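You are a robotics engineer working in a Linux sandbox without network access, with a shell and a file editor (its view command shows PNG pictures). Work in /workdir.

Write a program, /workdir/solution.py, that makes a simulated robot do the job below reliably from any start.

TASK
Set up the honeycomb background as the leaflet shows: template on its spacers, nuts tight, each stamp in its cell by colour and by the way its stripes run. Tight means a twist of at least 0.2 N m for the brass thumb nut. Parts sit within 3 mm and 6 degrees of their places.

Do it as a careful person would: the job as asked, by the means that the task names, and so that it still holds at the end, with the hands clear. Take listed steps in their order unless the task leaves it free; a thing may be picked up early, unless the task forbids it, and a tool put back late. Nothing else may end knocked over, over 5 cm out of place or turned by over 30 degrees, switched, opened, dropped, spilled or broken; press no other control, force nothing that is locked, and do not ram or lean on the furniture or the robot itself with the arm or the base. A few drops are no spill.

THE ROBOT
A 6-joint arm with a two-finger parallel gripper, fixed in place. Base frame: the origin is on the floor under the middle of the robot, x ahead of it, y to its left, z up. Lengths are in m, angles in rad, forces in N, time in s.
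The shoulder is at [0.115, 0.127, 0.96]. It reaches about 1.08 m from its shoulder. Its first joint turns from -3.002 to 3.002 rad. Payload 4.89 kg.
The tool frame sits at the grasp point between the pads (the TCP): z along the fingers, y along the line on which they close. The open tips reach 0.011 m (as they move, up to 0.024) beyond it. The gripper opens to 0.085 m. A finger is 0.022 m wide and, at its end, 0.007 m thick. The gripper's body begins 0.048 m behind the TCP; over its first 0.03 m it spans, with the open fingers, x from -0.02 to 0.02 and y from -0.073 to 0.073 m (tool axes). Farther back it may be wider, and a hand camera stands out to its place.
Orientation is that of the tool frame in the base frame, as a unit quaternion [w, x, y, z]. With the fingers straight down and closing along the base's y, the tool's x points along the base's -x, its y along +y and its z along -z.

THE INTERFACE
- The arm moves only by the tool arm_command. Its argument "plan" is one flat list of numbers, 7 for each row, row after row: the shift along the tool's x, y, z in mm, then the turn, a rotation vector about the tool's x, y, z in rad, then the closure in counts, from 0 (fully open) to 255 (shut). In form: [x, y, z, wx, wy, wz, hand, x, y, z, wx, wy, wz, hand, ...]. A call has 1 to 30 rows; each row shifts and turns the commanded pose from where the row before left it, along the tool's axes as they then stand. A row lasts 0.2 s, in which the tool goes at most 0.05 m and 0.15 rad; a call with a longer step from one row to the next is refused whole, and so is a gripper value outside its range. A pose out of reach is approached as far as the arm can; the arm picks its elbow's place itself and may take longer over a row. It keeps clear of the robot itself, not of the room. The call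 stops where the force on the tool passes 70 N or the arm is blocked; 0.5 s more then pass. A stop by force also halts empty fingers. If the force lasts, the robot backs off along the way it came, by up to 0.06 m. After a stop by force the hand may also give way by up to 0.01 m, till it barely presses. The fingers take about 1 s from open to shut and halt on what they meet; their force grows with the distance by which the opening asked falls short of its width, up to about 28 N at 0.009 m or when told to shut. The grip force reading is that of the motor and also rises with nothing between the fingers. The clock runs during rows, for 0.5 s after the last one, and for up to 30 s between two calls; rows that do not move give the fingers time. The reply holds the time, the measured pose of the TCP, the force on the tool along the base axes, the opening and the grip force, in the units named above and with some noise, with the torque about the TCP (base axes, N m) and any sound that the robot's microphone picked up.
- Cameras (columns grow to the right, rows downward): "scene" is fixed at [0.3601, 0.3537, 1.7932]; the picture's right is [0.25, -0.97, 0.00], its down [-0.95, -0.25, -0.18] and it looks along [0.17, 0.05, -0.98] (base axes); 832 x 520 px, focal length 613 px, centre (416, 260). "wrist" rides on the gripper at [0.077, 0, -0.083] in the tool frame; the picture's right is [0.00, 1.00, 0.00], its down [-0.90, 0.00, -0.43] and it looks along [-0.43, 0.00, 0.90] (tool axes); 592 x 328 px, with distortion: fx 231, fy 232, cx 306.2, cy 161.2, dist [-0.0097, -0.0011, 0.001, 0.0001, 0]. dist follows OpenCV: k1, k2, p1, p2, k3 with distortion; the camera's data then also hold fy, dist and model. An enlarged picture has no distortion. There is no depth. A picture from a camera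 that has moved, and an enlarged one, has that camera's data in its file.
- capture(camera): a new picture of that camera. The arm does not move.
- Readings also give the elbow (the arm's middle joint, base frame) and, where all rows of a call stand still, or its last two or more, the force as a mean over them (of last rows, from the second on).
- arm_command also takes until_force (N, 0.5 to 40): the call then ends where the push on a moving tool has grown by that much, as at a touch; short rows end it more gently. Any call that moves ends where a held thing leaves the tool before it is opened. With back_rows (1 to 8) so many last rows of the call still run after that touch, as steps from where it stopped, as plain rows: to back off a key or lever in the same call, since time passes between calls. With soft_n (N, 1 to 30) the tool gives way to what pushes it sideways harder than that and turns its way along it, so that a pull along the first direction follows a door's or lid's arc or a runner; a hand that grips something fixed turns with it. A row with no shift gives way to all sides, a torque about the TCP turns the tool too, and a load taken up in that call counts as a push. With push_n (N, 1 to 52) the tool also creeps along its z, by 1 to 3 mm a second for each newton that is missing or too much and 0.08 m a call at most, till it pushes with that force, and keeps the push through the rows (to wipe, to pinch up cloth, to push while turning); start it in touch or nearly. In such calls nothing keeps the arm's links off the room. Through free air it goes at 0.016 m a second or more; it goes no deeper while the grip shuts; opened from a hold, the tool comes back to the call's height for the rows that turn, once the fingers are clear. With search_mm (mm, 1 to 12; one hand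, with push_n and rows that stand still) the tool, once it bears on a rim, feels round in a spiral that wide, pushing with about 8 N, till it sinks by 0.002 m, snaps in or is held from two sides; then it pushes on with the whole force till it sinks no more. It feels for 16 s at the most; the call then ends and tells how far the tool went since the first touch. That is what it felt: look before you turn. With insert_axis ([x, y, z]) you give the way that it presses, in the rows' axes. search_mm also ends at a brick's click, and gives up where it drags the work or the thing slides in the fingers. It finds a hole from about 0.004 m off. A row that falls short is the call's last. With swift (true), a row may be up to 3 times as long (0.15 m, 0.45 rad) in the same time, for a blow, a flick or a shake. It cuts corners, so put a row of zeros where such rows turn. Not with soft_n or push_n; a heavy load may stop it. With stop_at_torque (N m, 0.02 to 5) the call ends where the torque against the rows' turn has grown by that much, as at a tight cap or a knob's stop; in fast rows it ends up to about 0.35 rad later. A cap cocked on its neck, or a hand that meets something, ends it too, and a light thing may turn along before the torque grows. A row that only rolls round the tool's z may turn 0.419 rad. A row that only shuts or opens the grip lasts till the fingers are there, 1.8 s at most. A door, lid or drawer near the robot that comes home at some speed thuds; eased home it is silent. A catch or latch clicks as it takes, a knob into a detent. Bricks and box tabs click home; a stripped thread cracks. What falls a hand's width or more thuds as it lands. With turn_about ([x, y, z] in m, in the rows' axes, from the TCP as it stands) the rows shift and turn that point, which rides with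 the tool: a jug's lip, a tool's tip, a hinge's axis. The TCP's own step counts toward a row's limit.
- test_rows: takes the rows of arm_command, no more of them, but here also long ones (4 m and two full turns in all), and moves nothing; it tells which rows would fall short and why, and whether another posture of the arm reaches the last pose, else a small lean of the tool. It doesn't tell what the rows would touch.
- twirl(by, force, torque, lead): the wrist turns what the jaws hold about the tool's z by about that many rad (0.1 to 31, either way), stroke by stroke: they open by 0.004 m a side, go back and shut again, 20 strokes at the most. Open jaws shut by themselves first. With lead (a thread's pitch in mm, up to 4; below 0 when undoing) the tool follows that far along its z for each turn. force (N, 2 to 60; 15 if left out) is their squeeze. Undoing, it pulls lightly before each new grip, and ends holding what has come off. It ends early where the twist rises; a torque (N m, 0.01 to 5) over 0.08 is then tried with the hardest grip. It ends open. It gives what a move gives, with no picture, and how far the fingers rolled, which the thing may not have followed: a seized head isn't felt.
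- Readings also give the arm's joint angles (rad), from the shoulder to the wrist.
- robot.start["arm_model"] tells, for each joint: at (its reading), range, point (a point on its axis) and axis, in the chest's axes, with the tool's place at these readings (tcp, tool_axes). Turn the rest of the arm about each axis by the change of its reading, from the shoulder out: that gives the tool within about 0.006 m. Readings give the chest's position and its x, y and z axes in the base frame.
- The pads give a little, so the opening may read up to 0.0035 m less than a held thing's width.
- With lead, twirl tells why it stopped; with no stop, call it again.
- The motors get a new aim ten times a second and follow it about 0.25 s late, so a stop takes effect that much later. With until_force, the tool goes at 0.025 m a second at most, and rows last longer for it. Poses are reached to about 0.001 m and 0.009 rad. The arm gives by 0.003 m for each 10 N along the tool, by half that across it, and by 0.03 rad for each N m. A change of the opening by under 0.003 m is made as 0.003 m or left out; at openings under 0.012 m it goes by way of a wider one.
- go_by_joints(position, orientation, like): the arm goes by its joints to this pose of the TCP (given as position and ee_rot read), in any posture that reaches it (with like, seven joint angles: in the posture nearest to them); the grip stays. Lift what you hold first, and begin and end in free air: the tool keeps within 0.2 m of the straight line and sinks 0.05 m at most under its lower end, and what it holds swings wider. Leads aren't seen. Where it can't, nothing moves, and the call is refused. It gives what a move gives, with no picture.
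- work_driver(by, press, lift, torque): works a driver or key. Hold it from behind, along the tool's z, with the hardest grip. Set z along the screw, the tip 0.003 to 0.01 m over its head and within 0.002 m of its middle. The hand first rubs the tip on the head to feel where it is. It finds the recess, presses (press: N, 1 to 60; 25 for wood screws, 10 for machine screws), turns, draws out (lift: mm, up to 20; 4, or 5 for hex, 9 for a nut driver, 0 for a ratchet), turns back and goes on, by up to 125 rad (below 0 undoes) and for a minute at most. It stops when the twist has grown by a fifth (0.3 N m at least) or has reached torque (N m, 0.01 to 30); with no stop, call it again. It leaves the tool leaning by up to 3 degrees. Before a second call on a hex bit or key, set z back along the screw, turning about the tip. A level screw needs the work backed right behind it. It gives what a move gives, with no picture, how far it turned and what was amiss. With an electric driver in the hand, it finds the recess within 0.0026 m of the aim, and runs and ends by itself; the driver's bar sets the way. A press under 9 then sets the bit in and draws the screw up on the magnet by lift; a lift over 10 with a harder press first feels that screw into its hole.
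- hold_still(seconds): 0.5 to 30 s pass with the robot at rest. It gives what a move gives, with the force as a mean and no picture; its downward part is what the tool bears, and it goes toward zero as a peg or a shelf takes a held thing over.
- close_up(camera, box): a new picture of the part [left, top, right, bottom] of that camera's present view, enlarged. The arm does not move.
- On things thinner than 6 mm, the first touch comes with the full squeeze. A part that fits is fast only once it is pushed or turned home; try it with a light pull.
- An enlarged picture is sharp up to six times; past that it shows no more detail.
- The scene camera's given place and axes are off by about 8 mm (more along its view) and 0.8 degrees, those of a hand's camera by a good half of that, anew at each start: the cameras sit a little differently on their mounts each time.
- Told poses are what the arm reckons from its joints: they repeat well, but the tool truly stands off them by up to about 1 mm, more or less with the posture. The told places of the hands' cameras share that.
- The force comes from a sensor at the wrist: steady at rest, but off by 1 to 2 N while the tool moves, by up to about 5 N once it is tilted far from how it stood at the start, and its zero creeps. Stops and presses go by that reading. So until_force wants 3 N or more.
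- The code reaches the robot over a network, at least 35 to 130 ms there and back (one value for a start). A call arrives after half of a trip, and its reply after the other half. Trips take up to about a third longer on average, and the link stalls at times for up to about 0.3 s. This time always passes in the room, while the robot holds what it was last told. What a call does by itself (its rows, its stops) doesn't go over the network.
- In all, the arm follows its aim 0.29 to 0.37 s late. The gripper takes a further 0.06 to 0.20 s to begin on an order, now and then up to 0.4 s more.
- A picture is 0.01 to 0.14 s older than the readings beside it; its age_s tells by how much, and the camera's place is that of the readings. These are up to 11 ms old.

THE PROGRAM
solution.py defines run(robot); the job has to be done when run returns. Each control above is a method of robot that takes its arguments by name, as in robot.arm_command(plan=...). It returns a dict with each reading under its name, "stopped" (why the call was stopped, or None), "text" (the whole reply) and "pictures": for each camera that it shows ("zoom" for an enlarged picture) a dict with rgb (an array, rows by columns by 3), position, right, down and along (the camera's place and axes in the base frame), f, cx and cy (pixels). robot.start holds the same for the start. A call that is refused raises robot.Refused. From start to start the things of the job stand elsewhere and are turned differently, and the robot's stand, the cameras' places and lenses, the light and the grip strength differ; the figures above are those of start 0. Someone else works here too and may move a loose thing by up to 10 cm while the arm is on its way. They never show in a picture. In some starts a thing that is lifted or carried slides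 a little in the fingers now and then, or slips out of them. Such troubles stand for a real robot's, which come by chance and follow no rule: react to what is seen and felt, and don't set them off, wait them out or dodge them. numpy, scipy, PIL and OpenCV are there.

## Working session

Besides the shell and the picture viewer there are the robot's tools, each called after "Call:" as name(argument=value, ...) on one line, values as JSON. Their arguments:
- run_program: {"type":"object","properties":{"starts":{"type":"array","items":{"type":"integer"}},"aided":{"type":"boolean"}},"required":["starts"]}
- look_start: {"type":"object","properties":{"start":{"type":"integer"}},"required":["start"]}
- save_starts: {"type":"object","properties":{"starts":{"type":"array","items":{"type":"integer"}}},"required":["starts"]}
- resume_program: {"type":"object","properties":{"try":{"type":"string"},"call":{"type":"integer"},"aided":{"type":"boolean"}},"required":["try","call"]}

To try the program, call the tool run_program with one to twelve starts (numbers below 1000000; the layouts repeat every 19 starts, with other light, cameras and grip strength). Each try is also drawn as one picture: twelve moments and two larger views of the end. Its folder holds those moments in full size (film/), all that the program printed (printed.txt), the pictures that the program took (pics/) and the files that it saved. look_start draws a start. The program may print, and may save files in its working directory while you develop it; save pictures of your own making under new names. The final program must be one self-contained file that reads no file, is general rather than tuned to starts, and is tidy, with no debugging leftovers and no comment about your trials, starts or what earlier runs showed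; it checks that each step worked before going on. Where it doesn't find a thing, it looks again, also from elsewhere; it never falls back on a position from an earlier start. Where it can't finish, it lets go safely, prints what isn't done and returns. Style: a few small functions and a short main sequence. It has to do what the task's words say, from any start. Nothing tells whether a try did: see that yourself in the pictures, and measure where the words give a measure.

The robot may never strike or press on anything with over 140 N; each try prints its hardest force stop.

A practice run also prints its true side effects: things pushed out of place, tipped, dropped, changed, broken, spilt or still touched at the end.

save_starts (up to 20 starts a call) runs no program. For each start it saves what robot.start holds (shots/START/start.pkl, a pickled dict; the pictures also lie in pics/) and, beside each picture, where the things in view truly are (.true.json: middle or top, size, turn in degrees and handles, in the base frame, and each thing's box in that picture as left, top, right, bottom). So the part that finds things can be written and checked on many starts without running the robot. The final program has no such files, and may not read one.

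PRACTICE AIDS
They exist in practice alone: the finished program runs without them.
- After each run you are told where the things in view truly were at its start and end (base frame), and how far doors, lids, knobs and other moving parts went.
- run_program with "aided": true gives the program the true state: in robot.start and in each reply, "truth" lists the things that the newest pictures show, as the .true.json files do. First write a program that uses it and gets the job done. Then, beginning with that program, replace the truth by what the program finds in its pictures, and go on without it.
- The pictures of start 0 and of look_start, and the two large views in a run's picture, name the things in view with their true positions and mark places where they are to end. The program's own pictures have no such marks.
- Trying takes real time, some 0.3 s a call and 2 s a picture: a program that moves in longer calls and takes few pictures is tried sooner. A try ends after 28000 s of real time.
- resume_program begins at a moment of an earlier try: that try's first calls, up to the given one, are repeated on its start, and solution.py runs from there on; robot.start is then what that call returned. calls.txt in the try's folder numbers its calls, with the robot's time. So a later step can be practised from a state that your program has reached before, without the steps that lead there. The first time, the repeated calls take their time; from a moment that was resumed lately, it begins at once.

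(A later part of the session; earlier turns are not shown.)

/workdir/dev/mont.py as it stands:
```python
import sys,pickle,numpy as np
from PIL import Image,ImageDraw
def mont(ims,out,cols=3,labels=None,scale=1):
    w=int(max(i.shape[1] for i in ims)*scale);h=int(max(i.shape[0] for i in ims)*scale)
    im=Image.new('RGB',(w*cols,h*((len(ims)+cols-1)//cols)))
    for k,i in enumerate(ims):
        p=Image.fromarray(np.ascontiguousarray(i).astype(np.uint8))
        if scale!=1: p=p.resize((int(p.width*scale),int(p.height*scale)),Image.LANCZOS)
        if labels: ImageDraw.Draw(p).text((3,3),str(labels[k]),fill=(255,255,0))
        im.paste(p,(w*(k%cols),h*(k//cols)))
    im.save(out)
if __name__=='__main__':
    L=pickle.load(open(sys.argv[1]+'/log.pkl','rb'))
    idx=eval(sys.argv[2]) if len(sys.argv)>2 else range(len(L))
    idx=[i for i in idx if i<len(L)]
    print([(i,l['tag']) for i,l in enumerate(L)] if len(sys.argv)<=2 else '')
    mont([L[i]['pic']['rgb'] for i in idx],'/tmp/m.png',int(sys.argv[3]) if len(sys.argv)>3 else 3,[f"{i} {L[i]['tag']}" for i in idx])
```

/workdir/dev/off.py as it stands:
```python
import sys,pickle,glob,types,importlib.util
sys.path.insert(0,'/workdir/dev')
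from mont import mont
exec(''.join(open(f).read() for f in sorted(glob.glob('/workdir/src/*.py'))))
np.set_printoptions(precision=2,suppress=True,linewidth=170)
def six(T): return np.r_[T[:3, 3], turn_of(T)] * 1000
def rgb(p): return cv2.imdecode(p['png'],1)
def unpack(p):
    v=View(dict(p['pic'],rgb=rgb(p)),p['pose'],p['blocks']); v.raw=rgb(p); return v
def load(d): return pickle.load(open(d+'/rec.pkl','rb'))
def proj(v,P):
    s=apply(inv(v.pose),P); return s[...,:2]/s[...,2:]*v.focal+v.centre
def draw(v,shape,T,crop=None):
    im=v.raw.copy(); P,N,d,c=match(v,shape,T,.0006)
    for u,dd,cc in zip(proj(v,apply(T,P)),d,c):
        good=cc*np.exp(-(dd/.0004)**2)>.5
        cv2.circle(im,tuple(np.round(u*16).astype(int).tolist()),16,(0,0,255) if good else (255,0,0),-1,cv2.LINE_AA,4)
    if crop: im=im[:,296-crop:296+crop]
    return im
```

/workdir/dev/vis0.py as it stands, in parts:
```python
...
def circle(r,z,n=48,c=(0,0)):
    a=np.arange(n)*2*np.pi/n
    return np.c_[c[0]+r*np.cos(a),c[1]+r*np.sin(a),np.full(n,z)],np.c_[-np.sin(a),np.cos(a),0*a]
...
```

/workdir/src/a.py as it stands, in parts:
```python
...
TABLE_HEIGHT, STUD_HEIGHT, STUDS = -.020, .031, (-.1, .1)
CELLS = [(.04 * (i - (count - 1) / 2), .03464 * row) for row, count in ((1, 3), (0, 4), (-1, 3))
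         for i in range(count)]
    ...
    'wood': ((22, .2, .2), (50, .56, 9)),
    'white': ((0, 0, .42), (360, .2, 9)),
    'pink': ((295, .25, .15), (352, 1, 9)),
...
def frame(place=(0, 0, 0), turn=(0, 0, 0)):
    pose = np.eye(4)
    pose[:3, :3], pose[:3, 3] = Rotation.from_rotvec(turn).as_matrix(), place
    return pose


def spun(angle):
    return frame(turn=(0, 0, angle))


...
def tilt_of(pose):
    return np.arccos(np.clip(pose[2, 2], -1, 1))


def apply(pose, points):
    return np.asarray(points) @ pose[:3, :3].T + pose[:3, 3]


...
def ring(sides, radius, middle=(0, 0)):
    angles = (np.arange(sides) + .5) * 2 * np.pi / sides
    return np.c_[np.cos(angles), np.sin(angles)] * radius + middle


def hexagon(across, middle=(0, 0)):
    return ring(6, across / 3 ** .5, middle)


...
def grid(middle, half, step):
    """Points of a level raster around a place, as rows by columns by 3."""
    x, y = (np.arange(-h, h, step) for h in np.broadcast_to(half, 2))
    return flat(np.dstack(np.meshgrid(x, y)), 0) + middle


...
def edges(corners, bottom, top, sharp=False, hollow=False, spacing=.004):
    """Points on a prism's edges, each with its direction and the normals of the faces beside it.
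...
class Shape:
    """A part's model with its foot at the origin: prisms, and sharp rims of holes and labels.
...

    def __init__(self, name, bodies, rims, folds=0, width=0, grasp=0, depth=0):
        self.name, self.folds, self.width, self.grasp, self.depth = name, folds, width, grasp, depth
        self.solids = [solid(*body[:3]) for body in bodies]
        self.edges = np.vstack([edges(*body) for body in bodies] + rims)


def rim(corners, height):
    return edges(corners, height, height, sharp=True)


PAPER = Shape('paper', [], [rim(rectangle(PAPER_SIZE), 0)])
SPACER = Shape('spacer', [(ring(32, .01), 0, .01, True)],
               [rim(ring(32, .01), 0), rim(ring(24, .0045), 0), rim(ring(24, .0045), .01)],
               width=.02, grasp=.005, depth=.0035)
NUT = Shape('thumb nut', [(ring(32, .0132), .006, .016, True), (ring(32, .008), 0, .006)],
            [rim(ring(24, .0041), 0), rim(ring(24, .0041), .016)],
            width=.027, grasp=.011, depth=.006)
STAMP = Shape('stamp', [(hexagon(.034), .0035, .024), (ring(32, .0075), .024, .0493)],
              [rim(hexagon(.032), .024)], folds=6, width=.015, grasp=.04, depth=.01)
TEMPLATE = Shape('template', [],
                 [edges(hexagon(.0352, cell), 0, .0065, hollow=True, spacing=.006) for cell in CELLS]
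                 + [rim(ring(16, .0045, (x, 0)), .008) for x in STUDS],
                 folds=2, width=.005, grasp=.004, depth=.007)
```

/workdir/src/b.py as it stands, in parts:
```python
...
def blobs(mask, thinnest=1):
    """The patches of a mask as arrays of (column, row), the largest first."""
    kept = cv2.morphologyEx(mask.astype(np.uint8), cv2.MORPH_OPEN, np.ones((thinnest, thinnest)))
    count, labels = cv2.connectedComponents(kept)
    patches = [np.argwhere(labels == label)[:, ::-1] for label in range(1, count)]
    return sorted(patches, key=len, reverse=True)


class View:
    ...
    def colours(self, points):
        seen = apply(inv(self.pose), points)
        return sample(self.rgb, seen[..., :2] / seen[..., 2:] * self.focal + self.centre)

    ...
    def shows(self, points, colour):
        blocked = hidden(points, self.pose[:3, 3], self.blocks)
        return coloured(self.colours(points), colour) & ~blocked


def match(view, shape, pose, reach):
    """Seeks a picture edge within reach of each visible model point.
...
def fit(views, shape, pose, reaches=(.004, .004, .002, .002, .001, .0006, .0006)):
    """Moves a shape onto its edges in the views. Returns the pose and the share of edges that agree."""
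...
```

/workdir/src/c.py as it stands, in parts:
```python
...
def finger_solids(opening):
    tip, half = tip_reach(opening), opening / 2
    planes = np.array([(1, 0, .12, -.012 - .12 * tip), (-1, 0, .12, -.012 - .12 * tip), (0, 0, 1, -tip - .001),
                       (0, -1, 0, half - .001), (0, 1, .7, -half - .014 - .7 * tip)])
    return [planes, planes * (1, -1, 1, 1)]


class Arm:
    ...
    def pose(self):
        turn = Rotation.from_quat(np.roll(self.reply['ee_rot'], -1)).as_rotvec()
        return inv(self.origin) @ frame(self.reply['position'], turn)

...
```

View /tmp/m.png

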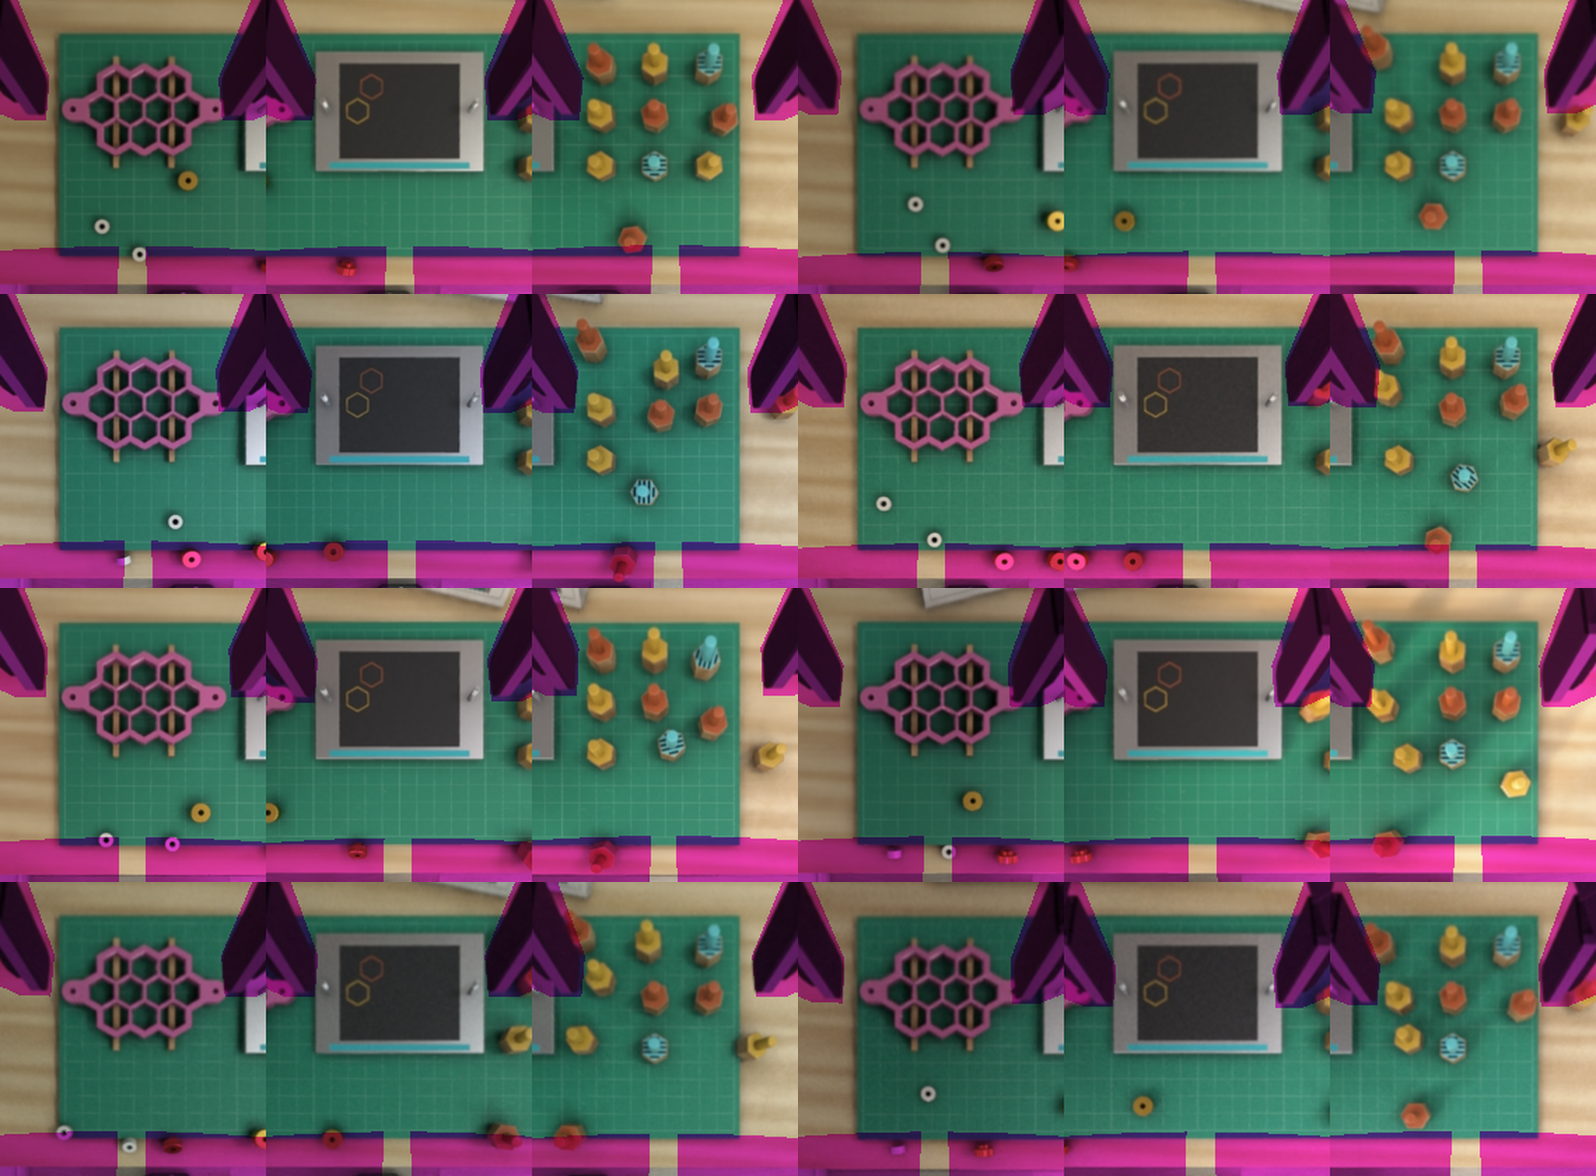

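```bash
cd /workdir; python3 - <<'EOF'
s=open('src/c.py').read()
s=s.replace("(0, -1, 0, half - .001), (0, 1, .7, -half - .014 - .7 * tip)])","(0, 0, -1, -.1), (0, -1, 0, half - .001), (0, 1, .7, -half - .014 - .7 * tip)])")
open('src/c.py','w').write(s)
s=open('dev/off.py').read()
s=s.replace("p['blocks']); v.raw","[fixblock(b) for b in p['blocks']]); v.raw")
s+='''
def fixblock(b):
    return np.vstack([b,-b[2]-(0,0,0,.12)]) if len(b)==5 else b
KIND={'honeycomb template':('pink',TEMPLATE),'white spacer':('white',SPACER),'brass thumb nut':('gold',NUT),'gold hexagon stamp':('gold',STAMP),'copper hexagon stamp':('copper',STAMP),'striped hexagon stamp':('teal',STAMP)}
'''
open('dev/off.py','w').write(s)
s=open('src/a.py').read()
s=s.replace("'white': ((0, 0, .42), (360, .2, 9)),","'white': ((0, 0, .3), (360, .27, 9)),")
open('src/a.py','w').write(s)
EOF
cat > src/e.py <<'EOF'
# ---------------------------------------------------------------- finding parts

def patches_of(view, points, colour):
    """The patches of a raster that have the colour and stand out from the ground around them."""
    rgb = np.nan_to_num(view.colours(points)) + .004
    ground = cv2.medianBlur(np.uint8(rgb.clip(0, 1) * 255), 61) / 255
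    mask = view.shows(points, colour)
    if colour in ('white', 'teal'):
        mask &= rgb[..., 2] > 1.2 * ground[..., 2]
    if colour in ('gold', 'copper'):
        mask &= rgb[..., 2] / rgb[..., 0] < .72 * ground[..., 2] / ground[..., 0]
    mask = cv2.morphologyEx(np.uint8(mask), cv2.MORPH_CLOSE, np.ones((3, 3)))
    return [points[patch[:, 1], patch[:, 0]] for patch in blobs(mask, 3)]


def triangulate(views, points):
    """Where the rays from two views through their points come nearest to each other."""
    eyes = np.array([view.pose[:3, 3] for view in views])
    rays = points - eyes
    lengths = np.linalg.lstsq(rays.T * (1, -1), eyes[1] - eyes[0])[0]
    return (eyes + rays * lengths[:, None]).mean(0)


EOF
cat > dev/t_spots.py <<'EOF'
exec(open('/workdir/dev/off.py').read())
runs=sorted(glob.glob('runs/014_*'))+['runs/013_start117']
A={}
for d in runs:
    R=load(d); tr=[r for r in R if r['tag']=='truth'][0]
    T=[(t['name'],apply(inv(tr['origin']),t['centre'])) for t in tr['things'] if t['name'] in KIND]
    seen=set(); fp=[]
    for r in R:
        if r['tag']!='survey': continue
        v=unpack(r['views'][0]); G=grid((r['x'],-.05,0),(.19,.2),.001)
        for c in ('pink','white','gold','copper','teal'):
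            for p in patches_of(v,G,c):
                m=p.mean(0); k=[i for i,(n,q) in enumerate(T) if KIND[n][0]==c and norm(q[:2]-m[:2])<.03]
                if k: A.setdefault(T[k[0]][0],[]).append(len(p)); seen|={k[0]} if len(p)>60 else set()
                elif len(p)>60: fp.append((c,len(p),np.round(m[:2]*1000).astype(int).tolist()))
    print(d[-3:],'missed',[(T[i][0],T[i][1]) for i in range(len(T)) if i not in seen],'fp',fp)
for k,a in A.items(): print(k,sorted(a))
EOF
python3 dev/t_spots.py
```

```text
114 missed [] fp [('white', 326, [112, -76]), ('gold', 148, [193, 47]), ('teal', 832, [162, 48]), ('teal', 100, [94, -78]), ('pink', 200, [-183, -13]), ('white', 3988, [3, 76]), ('white', 1185, [59, -79]), ('white', 991, [107, -9]), ('white', 878, [5, -70]), ('white', 419, [-110, -74]), ('white', 96, [-106, 9]), ('teal', 2041, [-2, -78]), ('white', 480, [-110, -75]), ('white', 101, [-116, -19])]
118 missed [] fp [('white', 300, [112, -77]), ('white', 148, [144, 147]), ('white', 94, [338, 55]), ('gold', 150, [161, 71]), ('teal', 135, [157, 42]), ('teal', 115, [95, -78]), ('pink', 451, [-175, -10]), ('white', 2989, [29, 76]), ('white', 1750, [104, 6]), ('white', 1188, [69, -79]), ('white', 955, [2, -70]), ('white', 431, [-109, -74]), ('white', 142, [135, 147]), ('white', 120, [-106, 10]), ('white', 116, [-114, 73]), ('teal', 2182, [-2, -77]), ('white', 461, [-109, -76]), ('white', 123, [-116, -15])]
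124 missed [('gold hexagon stamp', array([0.45, 0.  , 0.01]))] fp [('white', 495, [393, 7]), ('white', 318, [111, -77]), ('white', 268, [184, -244]), ('white', 253, [394, 55]), ('white', 249, [402, 85]), ('white', 244, [175, -220]), ('white', 152, [259, -220]), ('white', 116, [137, 115]), ('teal', 1075, [153, 54]), ('teal', 110, [95, -78]), ('pink', 241, [-179, -12]), ('white', 3248, [22, 76]), ('white', 1646, [-89, -241]), ('white', 946, [105, -13]), ('white', 710, [99, -76]), ('white', 662, [1, -70]), ('white', 368, [-110, -74]), ('white', 306, [-111, 74]), ('white', 148, [159, -217]), ('white', 108, [-180, -244]), ('white', 108, [-94, -19]), ('white', 101, [-106, 9]), ('teal', 2801, [0, -78]), ('white', 961, [-222, -240]), ('white', 428, [-110, -75]), ('white', 309, [-401, 11]), ('white', 296, [-410, 93]), ('white', 135, [-116, -17]), ('white', 125, [-399, 55])]
125 missed [] fp [('white', 323, [110, -78]), ('white', 87, [337, 55]), ('gold', 269, [180, 69]), ('gold', 78, [345, -12]), ('teal', 98, [94, -77]), ('teal', 98, [148, 101]), ('pink', 629, [-175, -8]), ('white', 3561, [11, 76]), ('white', 1664, [10, -78]), ('white', 849, [3, -70]), ('white', 768, [105, -14]), ('white', 116, [-107, 11]), ('white', 66, [108, 9]), ('teal', 2128, [-3, -77]), ('white', 411, [-110, -76]), ('white', 145, [-116, -15])]
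126 missed [] fp [('white', 451, [145, 142]), ('white', 309, [111, -78]), ('gold', 70, [194, 44]), ('teal', 830, [160, 52]), ('teal', 104, [95, -78]), ('pink', 593, [-176, -8]), ('white', 3719, [5, 75]), ('white', 1557, [9, -78]), ('white', 816, [2, -70]), ('white', 804, [105, -15]), ('white', 279, [143, 141]), ('white', 101, [-107, 10]), ('white', 100, [110, 11]), ('white', 78, [94, 147]), ('gold', 147, [180, -213]), ('teal', 2135, [-2, -78]), ('white', 415, [-110, -77]), ('white', 180, [-116, -12])]
127 missed [] fp [('white', 240, [109, -80]), ('white', 94, [338, 55]), ('white', 81, [258, -92]), ('gold', 212, [167, 61]), ('gold', 101, [334, 46]), ('teal', 302, [158, 27]), ('teal', 113, [95, -77]), ('pink', 232, [-179, -13]), ('white', 5913, [33, 53]), ('white', 1561, [9, -78]), ('white', 825, [3, -70]), ('white', 148, [-106, 8]), ('gold', 80, [161, -196]), ('teal', 2155, [-1, -77]), ('white', 473, [-110, -76]), ('white', 368, [-280, 140]), ('white', 144, [-116, -17]), ('white', 93, [-234, 147])]
131 missed [] fp [('white', 374, [396, 3]), ('white', 300, [113, -77]), ('white', 268, [406, 86]), ('white', 189, [396, 52]), ('white', 180, [158, 145]), ('white', 100, [403, -51]), ('teal', 118, [95, -79]), ('pink', 571, [-176, -8]), ('white', 3069, [28, 76]), ('white', 1452, [-115, -243]), ('white', 1170, [107, -7]), ('white', 1166, [62, -78]), ('white', 867, [6, -70]), ('white', 428, [-108, -75]), ('white', 187, [150, 144]), ('white', 104, [-106, 10]), ('teal', 2385, [-5, -78]), ('white', 1055, [-247, -239]), ('white', 489, [-110, -75]), ('white', 170, [-116, -16])]
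117 missed [('gold hexagon stamp', array([ 0.45, -0.  ,  0.  ]))] fp [('white', 286, [109, -80]), ('white', 144, [340, 55]), ('teal', 310, [165, 20]), ('teal', 122, [95, -78]), ('pink', 113, [-185, -15]), ('white', 3841, [5, 75]), ('white', 2042, [99, 4]), ('white', 1573, [8, -78]), ('white', 1214, [-148, -241]), ('white', 815, [1, -70]), ('white', 116, [-106, 8]), ('teal', 2225, [-4, -77]), ('white', 418, [-110, -77])]
gold hexagon stamp [20, 28, 42, 125, 189, 213, 288, 367, 383, 385, 390, 417, 432, 681, 698, 803, 809, 887, 902, 945, 1004, 1008, 1017, 1032, 1034, 1068, 1077, 1082, 1100, 1114, 1115, 1137, 1171, 1183, 1204, 1234, 1243, 1289, 1297, 1308, 1321, 1388, 1388, 1401, 1429]
copper hexagon stamp [9, 31, 57, 491, 568, 813, 820, 890, 892, 902, 904, 909, 927, 937, 946, 948, 949, 951, 954, 955, 965, 975, 989, 1003, 1007, 1008, 1018, 1021, 1031, 1038, 1041, 1054, 1058, 1060, 1062, 1076, 1154]
striped hexagon stamp [9, 12, 12, 15, 15, 19, 21, 22, 616, 640, 679, 782, 786, 790, 807, 821, 833, 849, 879, 885, 905, 924, 998, 1040]
brass thumb nut [9, 9, 35, 42, 45, 88, 95, 99, 125, 142, 262, 278, 368, 369, 430, 448, 509, 512, 528, 550, 553, 556, 558, 578, 579, 579, 584, 592, 596, 599, 611, 660]
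honeycomb template [10239, 10979, 11042, 11089, 11382, 11562, 11681, 11714]
white spacer [21, 183, 197, 207, 279, 281, 282, 293, 295, 295, 297, 306, 323, 324, 335, 357, 361]
```

```bash
cd /workdir; cat >> src/e.py <<'EOF'
def best_pose(views, shape, middle):
    """Tries a shape standing, then in every tilt, around a point. Returns its best pose and share."""
    spins = (0, .35, .7) if shape is STAMP else (0,)
    best = np.eye(4), 0
    for tilts in ([(0, 1)], [(.4, 6), (.9, 10), (1.57, 14), (2.3, 8), (3.14, 1)]):
        guesses = [frame(middle) @ spun(2 * np.pi * k / count) @ frame(turn=(tilt, 0, 0)) @ spun(spin)
                   @ frame((0, 0, -shape.heart)) for tilt, count in tilts for k in range(count) for spin in spins]
        best = max([best] + [fit(views, shape, guess) for guess in guesses], key=lambda found: found[1])
        if best[1] > .75:
            break
    return fit(views, shape, best[0], (.001, .0006, .0006))


EOF
python3 - <<'EOF'
s=open('/workdir/src/a.py').read()
s=s.replace("folds=0, width=0, grasp=0, depth=0):","folds=0, width=0, grasp=0, depth=0, heart=0):").replace("        self.solids = [solid","        self.heart = heart\n        self.solids = [solid")
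s=s.replace("depth=.0035)","depth=.0035, heart=.008)").replace("depth=.006)","depth=.006, heart=.014)").replace("depth=.01)","depth=.01, heart=.031)").replace("depth=.007)","depth=.007, heart=.006)")
open('/workdir/src/a.py','w').write(s)
EOF
cat > dev/t_fit.py <<'EOF'
exec(open('/workdir/dev/off.py').read())
import time
runs=sorted(glob.glob('runs/014_*'))+['runs/013_start117']
ims=[];lab=[]
for d in runs:
    R=load(d); tr=[r for r in R if r['tag']=='truth'][0]
    for r in R:
        if r['tag']!='part' or sys.argv[1] not in r['thing']['name']: continue
        t=r['thing']; c,S=KIND[t['name']]; V=[unpack(p) for p in r['views']]; p=apply(inv(tr['origin']),t['centre'])
        G=grid(r['q'],.13 if S is TEMPLATE else .05,.001); M=[]
        for v in V:
            P=[x for x in patches_of(v,G,c) if len(x)>60]
            M.append(min((x.mean(0) for x in P),key=lambda m:norm(m-r['q'])) if P else r['q'])
        m=triangulate(V,np.array(M)); t0=time.time(); T,s=best_pose(V,S,m)
        h={SPACER:.005,NUT:.008,STAMP:.025,TEMPLATE:.004}[S]
        e=(apply(T,(0,0,h))-p)*1000
        line=f"{d[-3:]} {t['name'][:6]} tilt {t['tilt']:3.0f} got {np.degrees(tilt_of(T)):5.1f} s {s:.2f} err {np.round(e,1)} blob {np.round(apply(inv(T),m)*1000,0)} {time.time()-t0:.1f}s"
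        print(line)
        ims.append(np.hstack([draw(v,S,T,None if S is TEMPLATE else 100)[0 if S is TEMPLATE else 64:None if S is TEMPLATE else 264] for v in V])); lab.append(line[:36])
sel=eval(sys.argv[2]) if len(sys.argv)>2 else range(len(ims))
mont([ims[i] for i in sel],'/tmp/m.png',4 if S is not TEMPLATE else 1,[lab[i] for i in sel])
EOF
OMP_NUM_THREADS=1 python3 dev/t_fit.py nut
```

```text
114 brass  tilt   0 got   4.7 s 0.51 err [ 0.1  1.1 -0.3] blob [-0.  0. 15.] 0.9s
114 brass  tilt  90 got 173.1 s 0.37 err [ 0.2  1.1 -0.2] blob [ 1. -2. 11.] 0.8s
118 brass  tilt  47 got  31.8 s 0.52 err [-1.2 -1.2 -2. ] blob [-1. -0. 12.] 0.8s
118 brass  tilt   0 got   1.0 s 0.58 err [-0.7  0.5 -0.1] blob [-0. -0. 14.] 0.7s
124 brass  tilt  14 got  13.2 s 0.60 err [-0.5 -0.7 -0.4] blob [ 0. -0. 12.] 0.7s
124 brass  tilt   0 got   2.7 s 0.62 err [ 1.2 -0.9 -0.1] blob [-0.  0. 12.] 0.7s
125 brass  tilt  12 got  12.9 s 0.60 err [-0.5 -0.  -0.6] blob [ 1. -0. 11.] 0.7s
125 brass  tilt   0 got   2.7 s 0.61 err [ 0.4 -1.6 -0.4] blob [-1.  3.  7.] 0.8s
126 brass  tilt   0 got   1.7 s 0.61 err [ 0.1  0.2 -0.4] blob [-0.  0. 14.] 0.8s
126 brass  tilt  53 got  51.2 s 0.50 err [ 1.3  0.9 -0.4] blob [ 0. -1. 12.] 0.8s
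127 brass  tilt   0 got   1.8 s 0.65 err [ 0.3 -0.2  0.4] blob [ 0.  0. 14.] 0.8s
127 brass  tilt  90 got 160.7 s 0.40 err [ 0.9 -2.2  3.4] blob [-0. -2. 10.] 0.8s
131 brass  tilt  48 got  33.3 s 0.52 err [-1.6 -1.4 -1.8] blob [-0.  1. 13.] 0.8s
131 brass  tilt   0 got   1.6 s 0.66 err [-1.1  0.2 -0.4] blob [ 0. -0. 12.] 0.8s
117 brass  tilt  90 got 116.5 s 0.40 err [-0.1  2.7  3.2] blob [ 1. -1. 11.] 0.8s
117 brass  tilt   0 got   1.6 s 0.58 err [ 0.4 -0.1  0.9] blob [-0. -0. 15.] 0.8s
```

View /tmp/m.png

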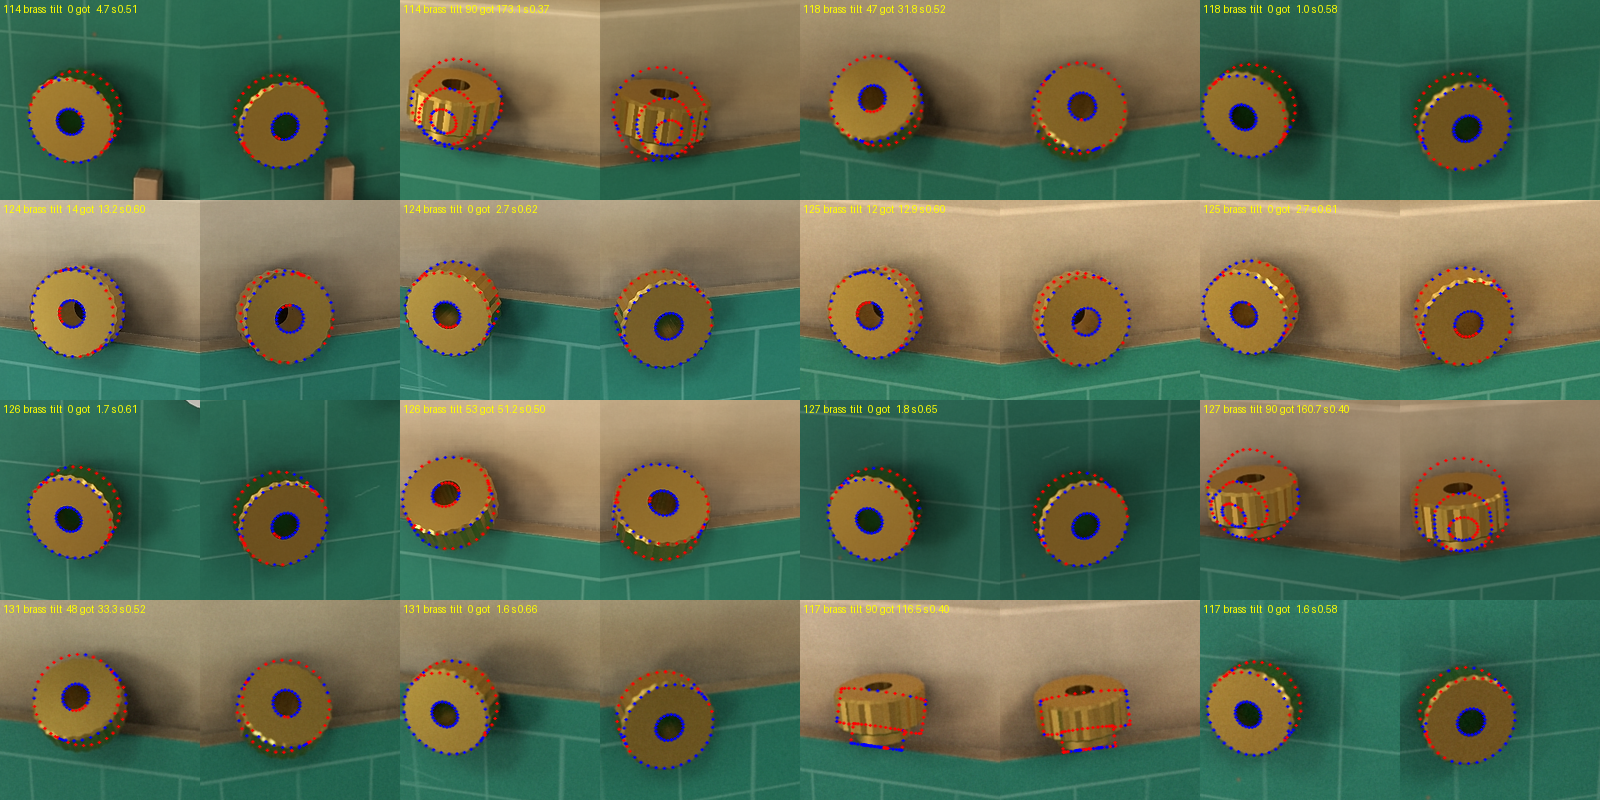

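```bash
cd /workdir; cat > dev/t_nut.py <<'EOF'
exec(open('/workdir/dev/off.py').read())
runs=sorted(glob.glob('runs/014_*'))+['runs/013_start117']
ims=[];lab=[]
for d in runs:
    R=load(d); tr=[r for r in R if r['tag']=='truth'][0]
    for r in R:
        if r['tag']!='part' or 'nut' not in r['thing']['name'] or r['thing']['tilt']<30: continue
        t=r['thing']; S=NUT; V=[unpack(p) for p in r['views']]; p=apply(inv(tr['origin']),t['centre'])
        best=max((fit(V,S,frame(p)@spun(a)@frame(turn=(np.radians(t['tilt']),0,0))@frame((0,0,-.008)),(.002,.002,.001,.001,.001,.0006,.0006)) for a in np.arange(-.8,.8,.1)),key=lambda f:f[1])
        T,s=best; print(d[-3:],t['tilt'],np.degrees(tilt_of(T)),s,T[:3,2],(apply(T,(0,0,.008))-p)*1000)
        v=V[0]; c=proj(v,apply(T,(0,0,.01))).astype(int); k=3
        im=cv2.resize(v.raw,None,fx=k,fy=k,interpolation=cv2.INTER_CUBIC); P,N,dd,cc=match(v,S,T,.0006)
        for u,a,b in zip(proj(v,apply(T,P)),dd,cc): cv2.circle(im,tuple(((u+.5)*k).astype(int).tolist()),1,(0,0,255) if b*np.exp(-(a/.0004)**2)>.5 else (255,0,0),-1)
        ims.append(im[(c[1]-65)*k:(c[1]+65)*k,(c[0]-70)*k:(c[0]+70)*k])
mont(ims,'/tmp/m.png',3)
EOF
python3 dev/t_nut.py
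```

```text
114 90 89.5143530988808 0.621014456621445 [-0.18 -0.98  0.01] [ 0.09  1.11 -0.02]
118 47 47.51432589381667 0.5191633545538711 [-0.01 -0.74  0.68] [-1.14  0.07 -0.02]
126 53 52.16467871469762 0.5163860566168678 [-0.06 -0.79  0.61] [ 1.25  0.94 -0.36]
127 90 90.45586656285704 0.640808893536512 [ 0.06 -1.   -0.01] [ 0.27 -0.23  0.48]
131 48 48.01515909847614 0.5566323397654128 [ 0.02 -0.74  0.67] [-1.92 -0.03 -0.06]
117 90 88.16511619593656 0.504230468635193 [ 0.1  -0.99  0.03] [0.68 0.74 0.94]
```

View /tmp/m.png

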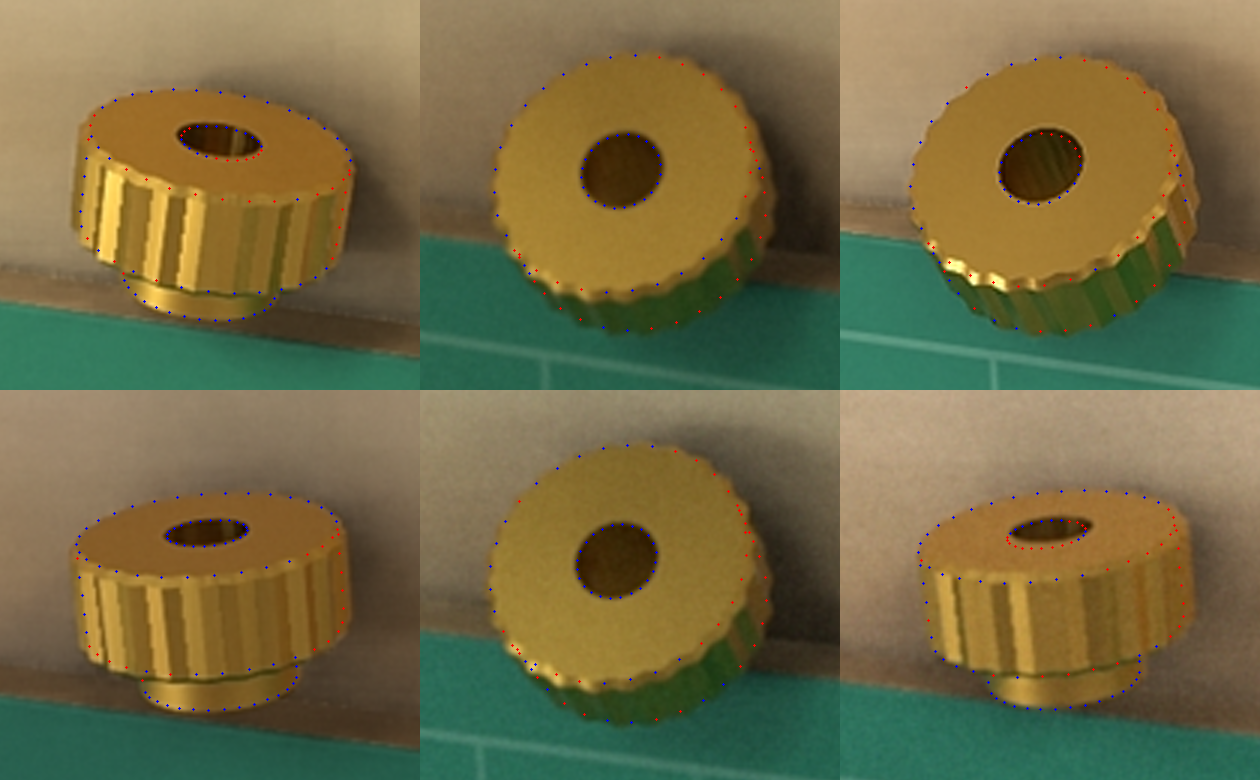

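```bash
cd /workdir; python3 - <<'EOF'
s=open('src/e.py').read()
i=s.index('def best_pose')
s=s[:i]+'''def best_pose(views, shape, middle):
    """Tries a shape standing, then in every tilt, around a point. Returns its best pose and share."""
    spins = (0, .35, .7) if shape is STAMP else (0,)
    found = []
    for tilts in ([0], np.linspace(.26, np.pi, 12)):
        guesses = [frame(middle) @ spun(heading) @ frame(turn=(tilt, 0, 0)) @ spun(spin)
                   @ frame((0, 0, -shape.heart)) for tilt in tilts for spin in spins
                   for heading in np.linspace(0, 2 * np.pi, int(22 * np.sin(tilt)) + 1, endpoint=False)]
        rough = sorted((fit(views, shape, guess, (.003, .0015, .001)) for guess in guesses), key=share_of)
        found += [fit(views, shape, pose, (.002, .002, .001, .001, .0006, .0006)) for pose, _ in rough[-15:]]
        if max(map(share_of, found)) > .75:
            break
    return max(found, key=share_of)


'''
s=s.replace('def best_pose','def share_of(fitted):\n    return fitted[1]\n\n\ndef best_pose')
open('src/e.py','w').write(s)
EOF
cat > dev/t_dims.py <<'EOF'
exec(open('/workdir/dev/off.py').read())
from scipy.optimize import minimize
runs=sorted(glob.glob('runs/014_*'))+['runs/013_start117']
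name=sys.argv[1]
mk={'nut':(lambda x:Shape('n',[(ring(32,x[0]),x[1],x[2],True),(ring(32,x[3]),0,x[1])],[rim(ring(24,x[4]),0),rim(ring(24,x[4]),.016)]),[13.2,6,16,8,4.1],.008),
'spacer':(lambda x:Shape('s',[(ring(32,x[0]),0,x[1],True)],[rim(ring(32,x[0]),0),rim(ring(24,x[2]),0),rim(ring(24,x[2]),x[1])]),[10,10,4.5],.005),
'stamp':(lambda x:Shape('s',[(hexagon(x[0]),x[1],.024),(ring(32,x[2]),.024,x[3])],[rim(hexagon(x[4]),x[5])]),[34,3.5,7.5,49.3,32,24],.025),
'templ':(lambda x:Shape('t',[],[edges(hexagon(x[0],c),x[1],x[2],hollow=True,spacing=.006) for c in CELLS]+[rim(ring(16,x[3],(s,0)),.008) for s in STUDS]),[35.2,0,6.5,4.5],.004)}
f,x0,h=mk[name]; x0=np.array(x0,float); S=f(x0/1000); D=[]
for d in runs:
    R=load(d); tr=[r for r in R if r['tag']=='truth'][0]
    for r in R:
        if r['tag']!='part' or name not in r['thing']['name']: continue
        t=r['thing']; V=[unpack(p) for p in r['views']]; p=apply(inv(tr['origin']),t['centre'])
        if name=='stamp' and (t['tilt']>3 or len(D)>16): continue
        T,s=max((fit(V,S,frame(p)@spun(a)@frame(turn=(np.radians(t['tilt']),0,0))@frame((0,0,-h)),(.002,.002,.001,.001,.001,.0006,.0006)) for a in (np.arange(-.8,.8,.1) if name!='templ' else [0])),key=lambda f:f[1])
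        D.append([V,T,t['tilt']])
def ev(x,keep=False):
    S=f(x/1000); out=[]
    for d in D:
        T,s=fit(d[0],S,d[1],(.001,.0006,.0006)); out.append(s)
        if keep: d[1]=T
    return np.array(out)
x=x0.copy(); best=ev(x).mean(); print(best)
for st in (.4,.2,.2,.1):
    for i in range(len(x)):
        for sg in (1,-1):
            y=x.copy(); y[i]+=sg*st; s=ev(y).mean()
            if s>best+.001: best=s; x=y; break
    best=ev(x,True).mean(); print(x,best)
print(ev(x)); print(np.array([np.degrees(tilt_of(d[1]))-d[2] for d in D]))
EOF
export OMP_NUM_THREADS=1; (python3 dev/t_dims.py nut; python3 dev/t_dims.py spacer) > /tmp/a.txt & (python3 dev/t_dims.py stamp; python3 dev/t_dims.py templ) > /tmp/b.txt; wait; cat /tmp/a.txt /tmp/b.txt
```

```text
0.585540792995338
[13.6  5.6 15.6  8.4  4.1] 0.7166969946099184
[13.8  5.8 15.4  8.6  4.1] 0.7748816877721475
[13.8  6.  15.2  8.6  4.1] 0.7882936230290372
[13.8  5.9 15.1  8.6  4.2] 0.7970577216966486
[0.84 0.77 0.8  0.78 0.84 0.79 0.8  0.8  0.84 0.81 0.83 0.75 0.86 0.82 0.63 0.8 ]
[ 0.47 -1.2  -1.13  1.2  -1.07  0.89 -0.02  0.12  0.34 -0.27  0.22 -1.   -0.65  0.24 -0.72  0.14]
0.8352766672166321
[10.  10.4  4.5] 0.8470488902043001
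[10.  10.4  4.3] 0.8529427180844559
[10.  10.4  4.3] 0.852895150399116
[10.1 10.3  4.4] 0.8883313132783357
[0.96 0.95 0.81 0.91 0.78 0.92 0.95 0.94 0.94 0.91 0.88 0.87 0.89 0.79 0.84 0.89]
[0.46 0.29 0.66 0.36 1.02 0.59 0.48 0.57 0.64 0.42 0.98 0.93 0.65 0.79 0.85 0.4 ]
0.6925123228977452
[34.4  3.9  7.5 48.9 31.6 24.4] 0.7571363506374524
[34.2  3.7  7.5 48.9 31.6 24.4] 0.7653175260778999
[34.2  3.5  7.5 48.9 31.6 24.4] 0.7669692052692264
[34.2  3.5  7.5 48.9 31.6 24.4] 0.7662631602210371
[0.81 0.81 0.86 0.75 0.76 0.84 0.7  0.68 0.78 0.71 0.79 0.58 0.78 0.88 0.79 0.83 0.67]
[0.25 0.38 0.16 0.08 0.06 0.25 0.05 0.04 0.14 0.02 0.05 0.79 0.23 0.35 0.32 0.34 0.32]
0.5199316939832023
[34.8 -0.4  6.5  4.1] 0.6403510874025012
[34.8 -0.4  6.5  4.1] 0.6399898176683398
[34.8 -0.4  6.5  4.1] 0.640191213340962
[34.8 -0.4  6.6  4.1] 0.641742339136057
[0.68 0.57 0.66 0.67 0.61 0.7  0.59 0.65]
[0.22 0.09 0.33 0.07 0.2  0.09 0.3  0.07]
```

```bash
cd /workdir; python3 - <<'EOF'
s=open('src/a.py').read()
s=s.replace("""[(ring(32, .01), 0, .01, True)],
               [rim(ring(32, .01), 0), rim(ring(24, .0045), 0), rim(ring(24, .0045), .01)],""","""[(ring(32, .0101), 0, .0102, True)],
               [rim(ring(32, .0101), 0), rim(ring(24, .0044), 0), rim(ring(24, .0044), .0102)],""")
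s=s.replace("[(ring(32, .0132), .006, .016, True), (ring(32, .008), 0, .006)]","[(ring(32, .0138), .006, .0151, True), (ring(32, .0086), 0, .006)]").replace("ring(24, .0041)","ring(24, .0042)")
s=s.replace("[(hexagon(.034), .0035, .024), (ring(32, .0075), .024, .0493)]","[(hexagon(.0342), .0035, .024), (ring(32, .0075), .024, .049)]").replace("rim(hexagon(.032), .024)","rim(hexagon(.0316), .0244)")
s=s.replace("hexagon(.0352, cell), 0, .0065","hexagon(.035, cell), 0, .0065").replace("ring(16, .0045, (x, 0))","ring(16, .0042, (x, 0))").replace("heart=.014","heart=.013")
open('src/a.py','w').write(s)
EOF
export OMP_NUM_THREADS=1; (python3 dev/t_fit.py nut; python3 dev/t_fit.py spacer) > /tmp/a.txt &  python3 dev/t_fit.py stamp > /tmp/b.txt; wait; cat /tmp/a.txt; awk '$4>3 || $8<0.65 || $6>2' /tmp/b.txt; wc -l /tmp/b.txt; sed -i 's/T,s=best_pose(V,S,m)/T,s=best_pose(V,S,m) if S is not TEMPLATE else fit(V,S,frame(m-(0,0,.006)))/' dev/t_fit.py; python3 dev/t_fit.py templ '[0,1]'
```

```text
114 brass  tilt   0 got   0.4 s 0.84 err [ 0.   0.6 -0.2] blob [-0.  0. 15.] 0.0s
114 brass  tilt  90 got 135.4 s 0.38 err [0.8 2.  1.3] blob [-3. -3. 11.] 1.7s
118 brass  tilt  47 got  46.1 s 0.81 err [-1.2  0.2 -0.7] blob [-0. -0. 11.] 0.0s
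118 brass  tilt   0 got   1.3 s 0.77 err [-0.7  0.8 -0.5] blob [-0.  0. 15.] 0.0s
124 brass  tilt  14 got  13.2 s 0.83 err [ 0.2 -0.6 -0.7] blob [-0.  0. 12.] 0.0s
124 brass  tilt   0 got   0.9 s 0.79 err [ 0.9 -0.8 -0.1] blob [-0. -0. 12.] 0.0s
125 brass  tilt  12 got  11.8 s 0.79 err [ 0.  -0.1 -0.8] blob [-0.  1. 11.] 0.0s
125 brass  tilt   0 got   0.1 s 0.80 err [ 0.3 -1.1 -0.8] blob [-1.  3.  8.] 0.0s
126 brass  tilt   0 got   0.2 s 0.85 err [ 0.1  0.6 -0.7] blob [-0. -0. 15.] 0.0s
126 brass  tilt  53 got  52.8 s 0.80 err [ 0.8  1.  -0.7] blob [-0. -1. 12.] 1.8s
127 brass  tilt   0 got   0.2 s 0.84 err [ 0.1 -0.   0.2] blob [ 0.  0. 15.] 0.0s
127 brass  tilt  90 got 120.1 s 0.37 err [0.7 2.5 1.6] blob [ 0.  1. 11.] 1.9s
131 brass  tilt  48 got  47.4 s 0.86 err [-1.7  0.  -0.5] blob [-0.  0. 13.] 1.8s
131 brass  tilt   0 got   0.4 s 0.83 err [-1.2  0.4 -0.5] blob [ 0. -1. 12.] 0.0s
117 brass  tilt  90 got  92.3 s 0.37 err [ 0.9 -4.3  0.4] blob [-0.  1. 12.] 1.8s
117 brass  tilt   0 got   0.1 s 0.80 err [ 0.6 -0.1  0.7] blob [ 0. -0. 15.] 0.0s
114 white  tilt   0 got   0.4 s 0.96 err [ 0.4 -0.  -0.1] blob [ 1. -0.  7.] 0.0s
114 white  tilt   0 got   0.2 s 0.94 err [-0.1  0.2 -0.3] blob [ 0. -0.  7.] 0.0s
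118 white  tilt   0 got   0.7 s 0.81 err [-0.4 -0.2 -0.6] blob [ 1. -0.  7.] 0.0s
118 white  tilt   0 got   0.3 s 0.91 err [-1.1  0.1 -0.3] blob [ 1. -0.  7.] 0.0s
124 white  tilt  90 got  89.1 s 0.79 err [ 0.9 -0.7 -0. ] blob [-1.  4.  5.] 1.9s
124 white  tilt   0 got   0.4 s 0.92 err [ 0.7 -0.1 -0.4] blob [ 1. -0.  7.] 0.0s
125 white  tilt   0 got   0.3 s 0.96 err [-0.1 -0.3 -0.7] blob [ 0. -0.  6.] 0.0s
125 white  tilt   0 got   0.5 s 0.95 err [-0.  -0.8 -1.2] blob [ 0. -0.  6.] 0.0s
126 white  tilt   0 got   0.4 s 0.94 err [-0.3  0.4 -0.6] blob [ 0. -0.  6.] 0.0s
126 white  tilt   0 got   0.4 s 0.91 err [ 0.1 -0.1 -0.4] blob [ 0. -0.  6.] 0.0s
127 white  tilt  90 got  89.1 s 0.84 err [0.3 0.2 0.5] blob [-1.  4.  6.] 1.8s
127 white  tilt   0 got   0.9 s 0.88 err [0.5 0.6 0.2] blob [1. 0. 8.] 0.0s
131 white  tilt   0 got   0.6 s 0.89 err [-0.9  0.7 -0.4] blob [ 1. -0.  7.] 0.0s
131 white  tilt  31 got  31.9 s 0.79 err [-0.6  0.5 -0. ] blob [1. 0. 8.] 0.0s
117 white  tilt  90 got  89.3 s 0.82 err [1.1 0.4 0.9] blob [-0.  3.  6.] 1.7s
117 white  tilt   0 got   0.3 s 0.88 err [ 1.1  0.7 -0.1] blob [ 0. -0.  7.] 0.0s
114 gold h tilt   0 got   0.1 s 0.75 err [ 0.8  0.1 -0.6] blob [-0. -0. 24.] 5.1s
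118 gold h tilt   0 got   0.1 s 0.70 err [-0.3 -0.1 -0.4] blob [-0. -0. 24.] 5.4s
118 gold h tilt   0 got   0.1 s 0.72 err [-0.3 -0.1 -0.2] blob [ 0. -0. 24.] 4.8s
118 gold h tilt   0 got   0.8 s 0.58 err [-0.1  0.6 -0.4] blob [-0.  0. 28.] 5.3s
124 gold h tilt   0 got   0.3 s 0.78 err [ 0.2 -0.6 -0.8] blob [ 0. -0. 27.] 0.1s
124 copper tilt  22 got  21.6 s 0.72 err [ 0.5 -0.8 -0.4] blob [ 0.  1. 25.] 5.1s
124 gold h tilt   0 got   0.4 s 0.67 err [-0.1 -0.2 -1. ] blob [-0.  0. 28.] 5.1s
125 gold h tilt  19 got  18.6 s 0.71 err [ 0.3 -0.8 -1.6] blob [-0.  1. 31.] 5.2s
126 gold h tilt   0 got   0.2 s 0.78 err [ 0.7  0.1 -0.3] blob [-0. -0. 25.] 0.1s
126 copper tilt  20 got  20.4 s 0.71 err [ 0.3  0.8 -0.2] blob [-0.  1. 25.] 5.2s
126 stripe tilt   0 got  92.5 s 0.47 err [ -2.7  10.5 -11.2] blob [ 9.  1. 25.] 4.9s
126 gold h tilt   0 got   1.2 s 0.61 err [0.3 0.6 0. ] blob [ 1. -0. 31.] 5.2s
127 gold h tilt   0 got   0.3 s 0.75 err [ 0.2 -0.   0.2] blob [ 1.  0. 22.] 5.1s
127 gold h tilt   0 got   0.2 s 0.76 err [ 0.6 -0.2 -0. ] blob [-0. -1. 25.] 0.1s
131 gold h tilt  22 got  21.4 s 0.62 err [-1.3  0.2 -1.1] blob [-2.  1. 32.] 5.0s
117 gold h tilt   0 got   0.4 s 0.77 err [1.5 0.1 0.2] blob [-0.  0. 26.] 0.1s
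117 gold h tilt   0 got   0.8 s 0.62 err [1.4 0.3 0.1] blob [-0. -0. 28.] 5.2s
44 /tmp/b.txt
114 honeyc tilt   0 got   5.2 s 0.38 err [0.4 0.  2. ] blob [-0.  0. 12.] 0.1s
118 honeyc tilt   0 got   4.8 s 0.34 err [-0.5 -0.4  2. ] blob [-1.  0. 10.] 0.1s
124 honeyc tilt   0 got   5.6 s 0.38 err [1.  0.2 0.8] blob [-0.  0. 12.] 0.1s
125 honeyc tilt   0 got   5.0 s 0.35 err [ 0.5 -0.9  1. ] blob [ 0.  0. 12.] 0.1s
126 honeyc tilt   0 got   4.5 s 0.31 err [ 0.4 -0.   3. ] blob [-1.  0.  9.] 0.0s
127 honeyc tilt   0 got   5.3 s 0.31 err [0.2 0.4 1.6] blob [-1. -0. 10.] 0.0s
131 honeyc tilt   0 got   4.1 s 0.33 err [-0.2 -0.4  2.8] blob [-1.  0. 11.] 0.1s
117 honeyc tilt   0 got   5.1 s 0.31 err [1.4 0.9 2.3] blob [-1.  0.  9.] 0.1s
```

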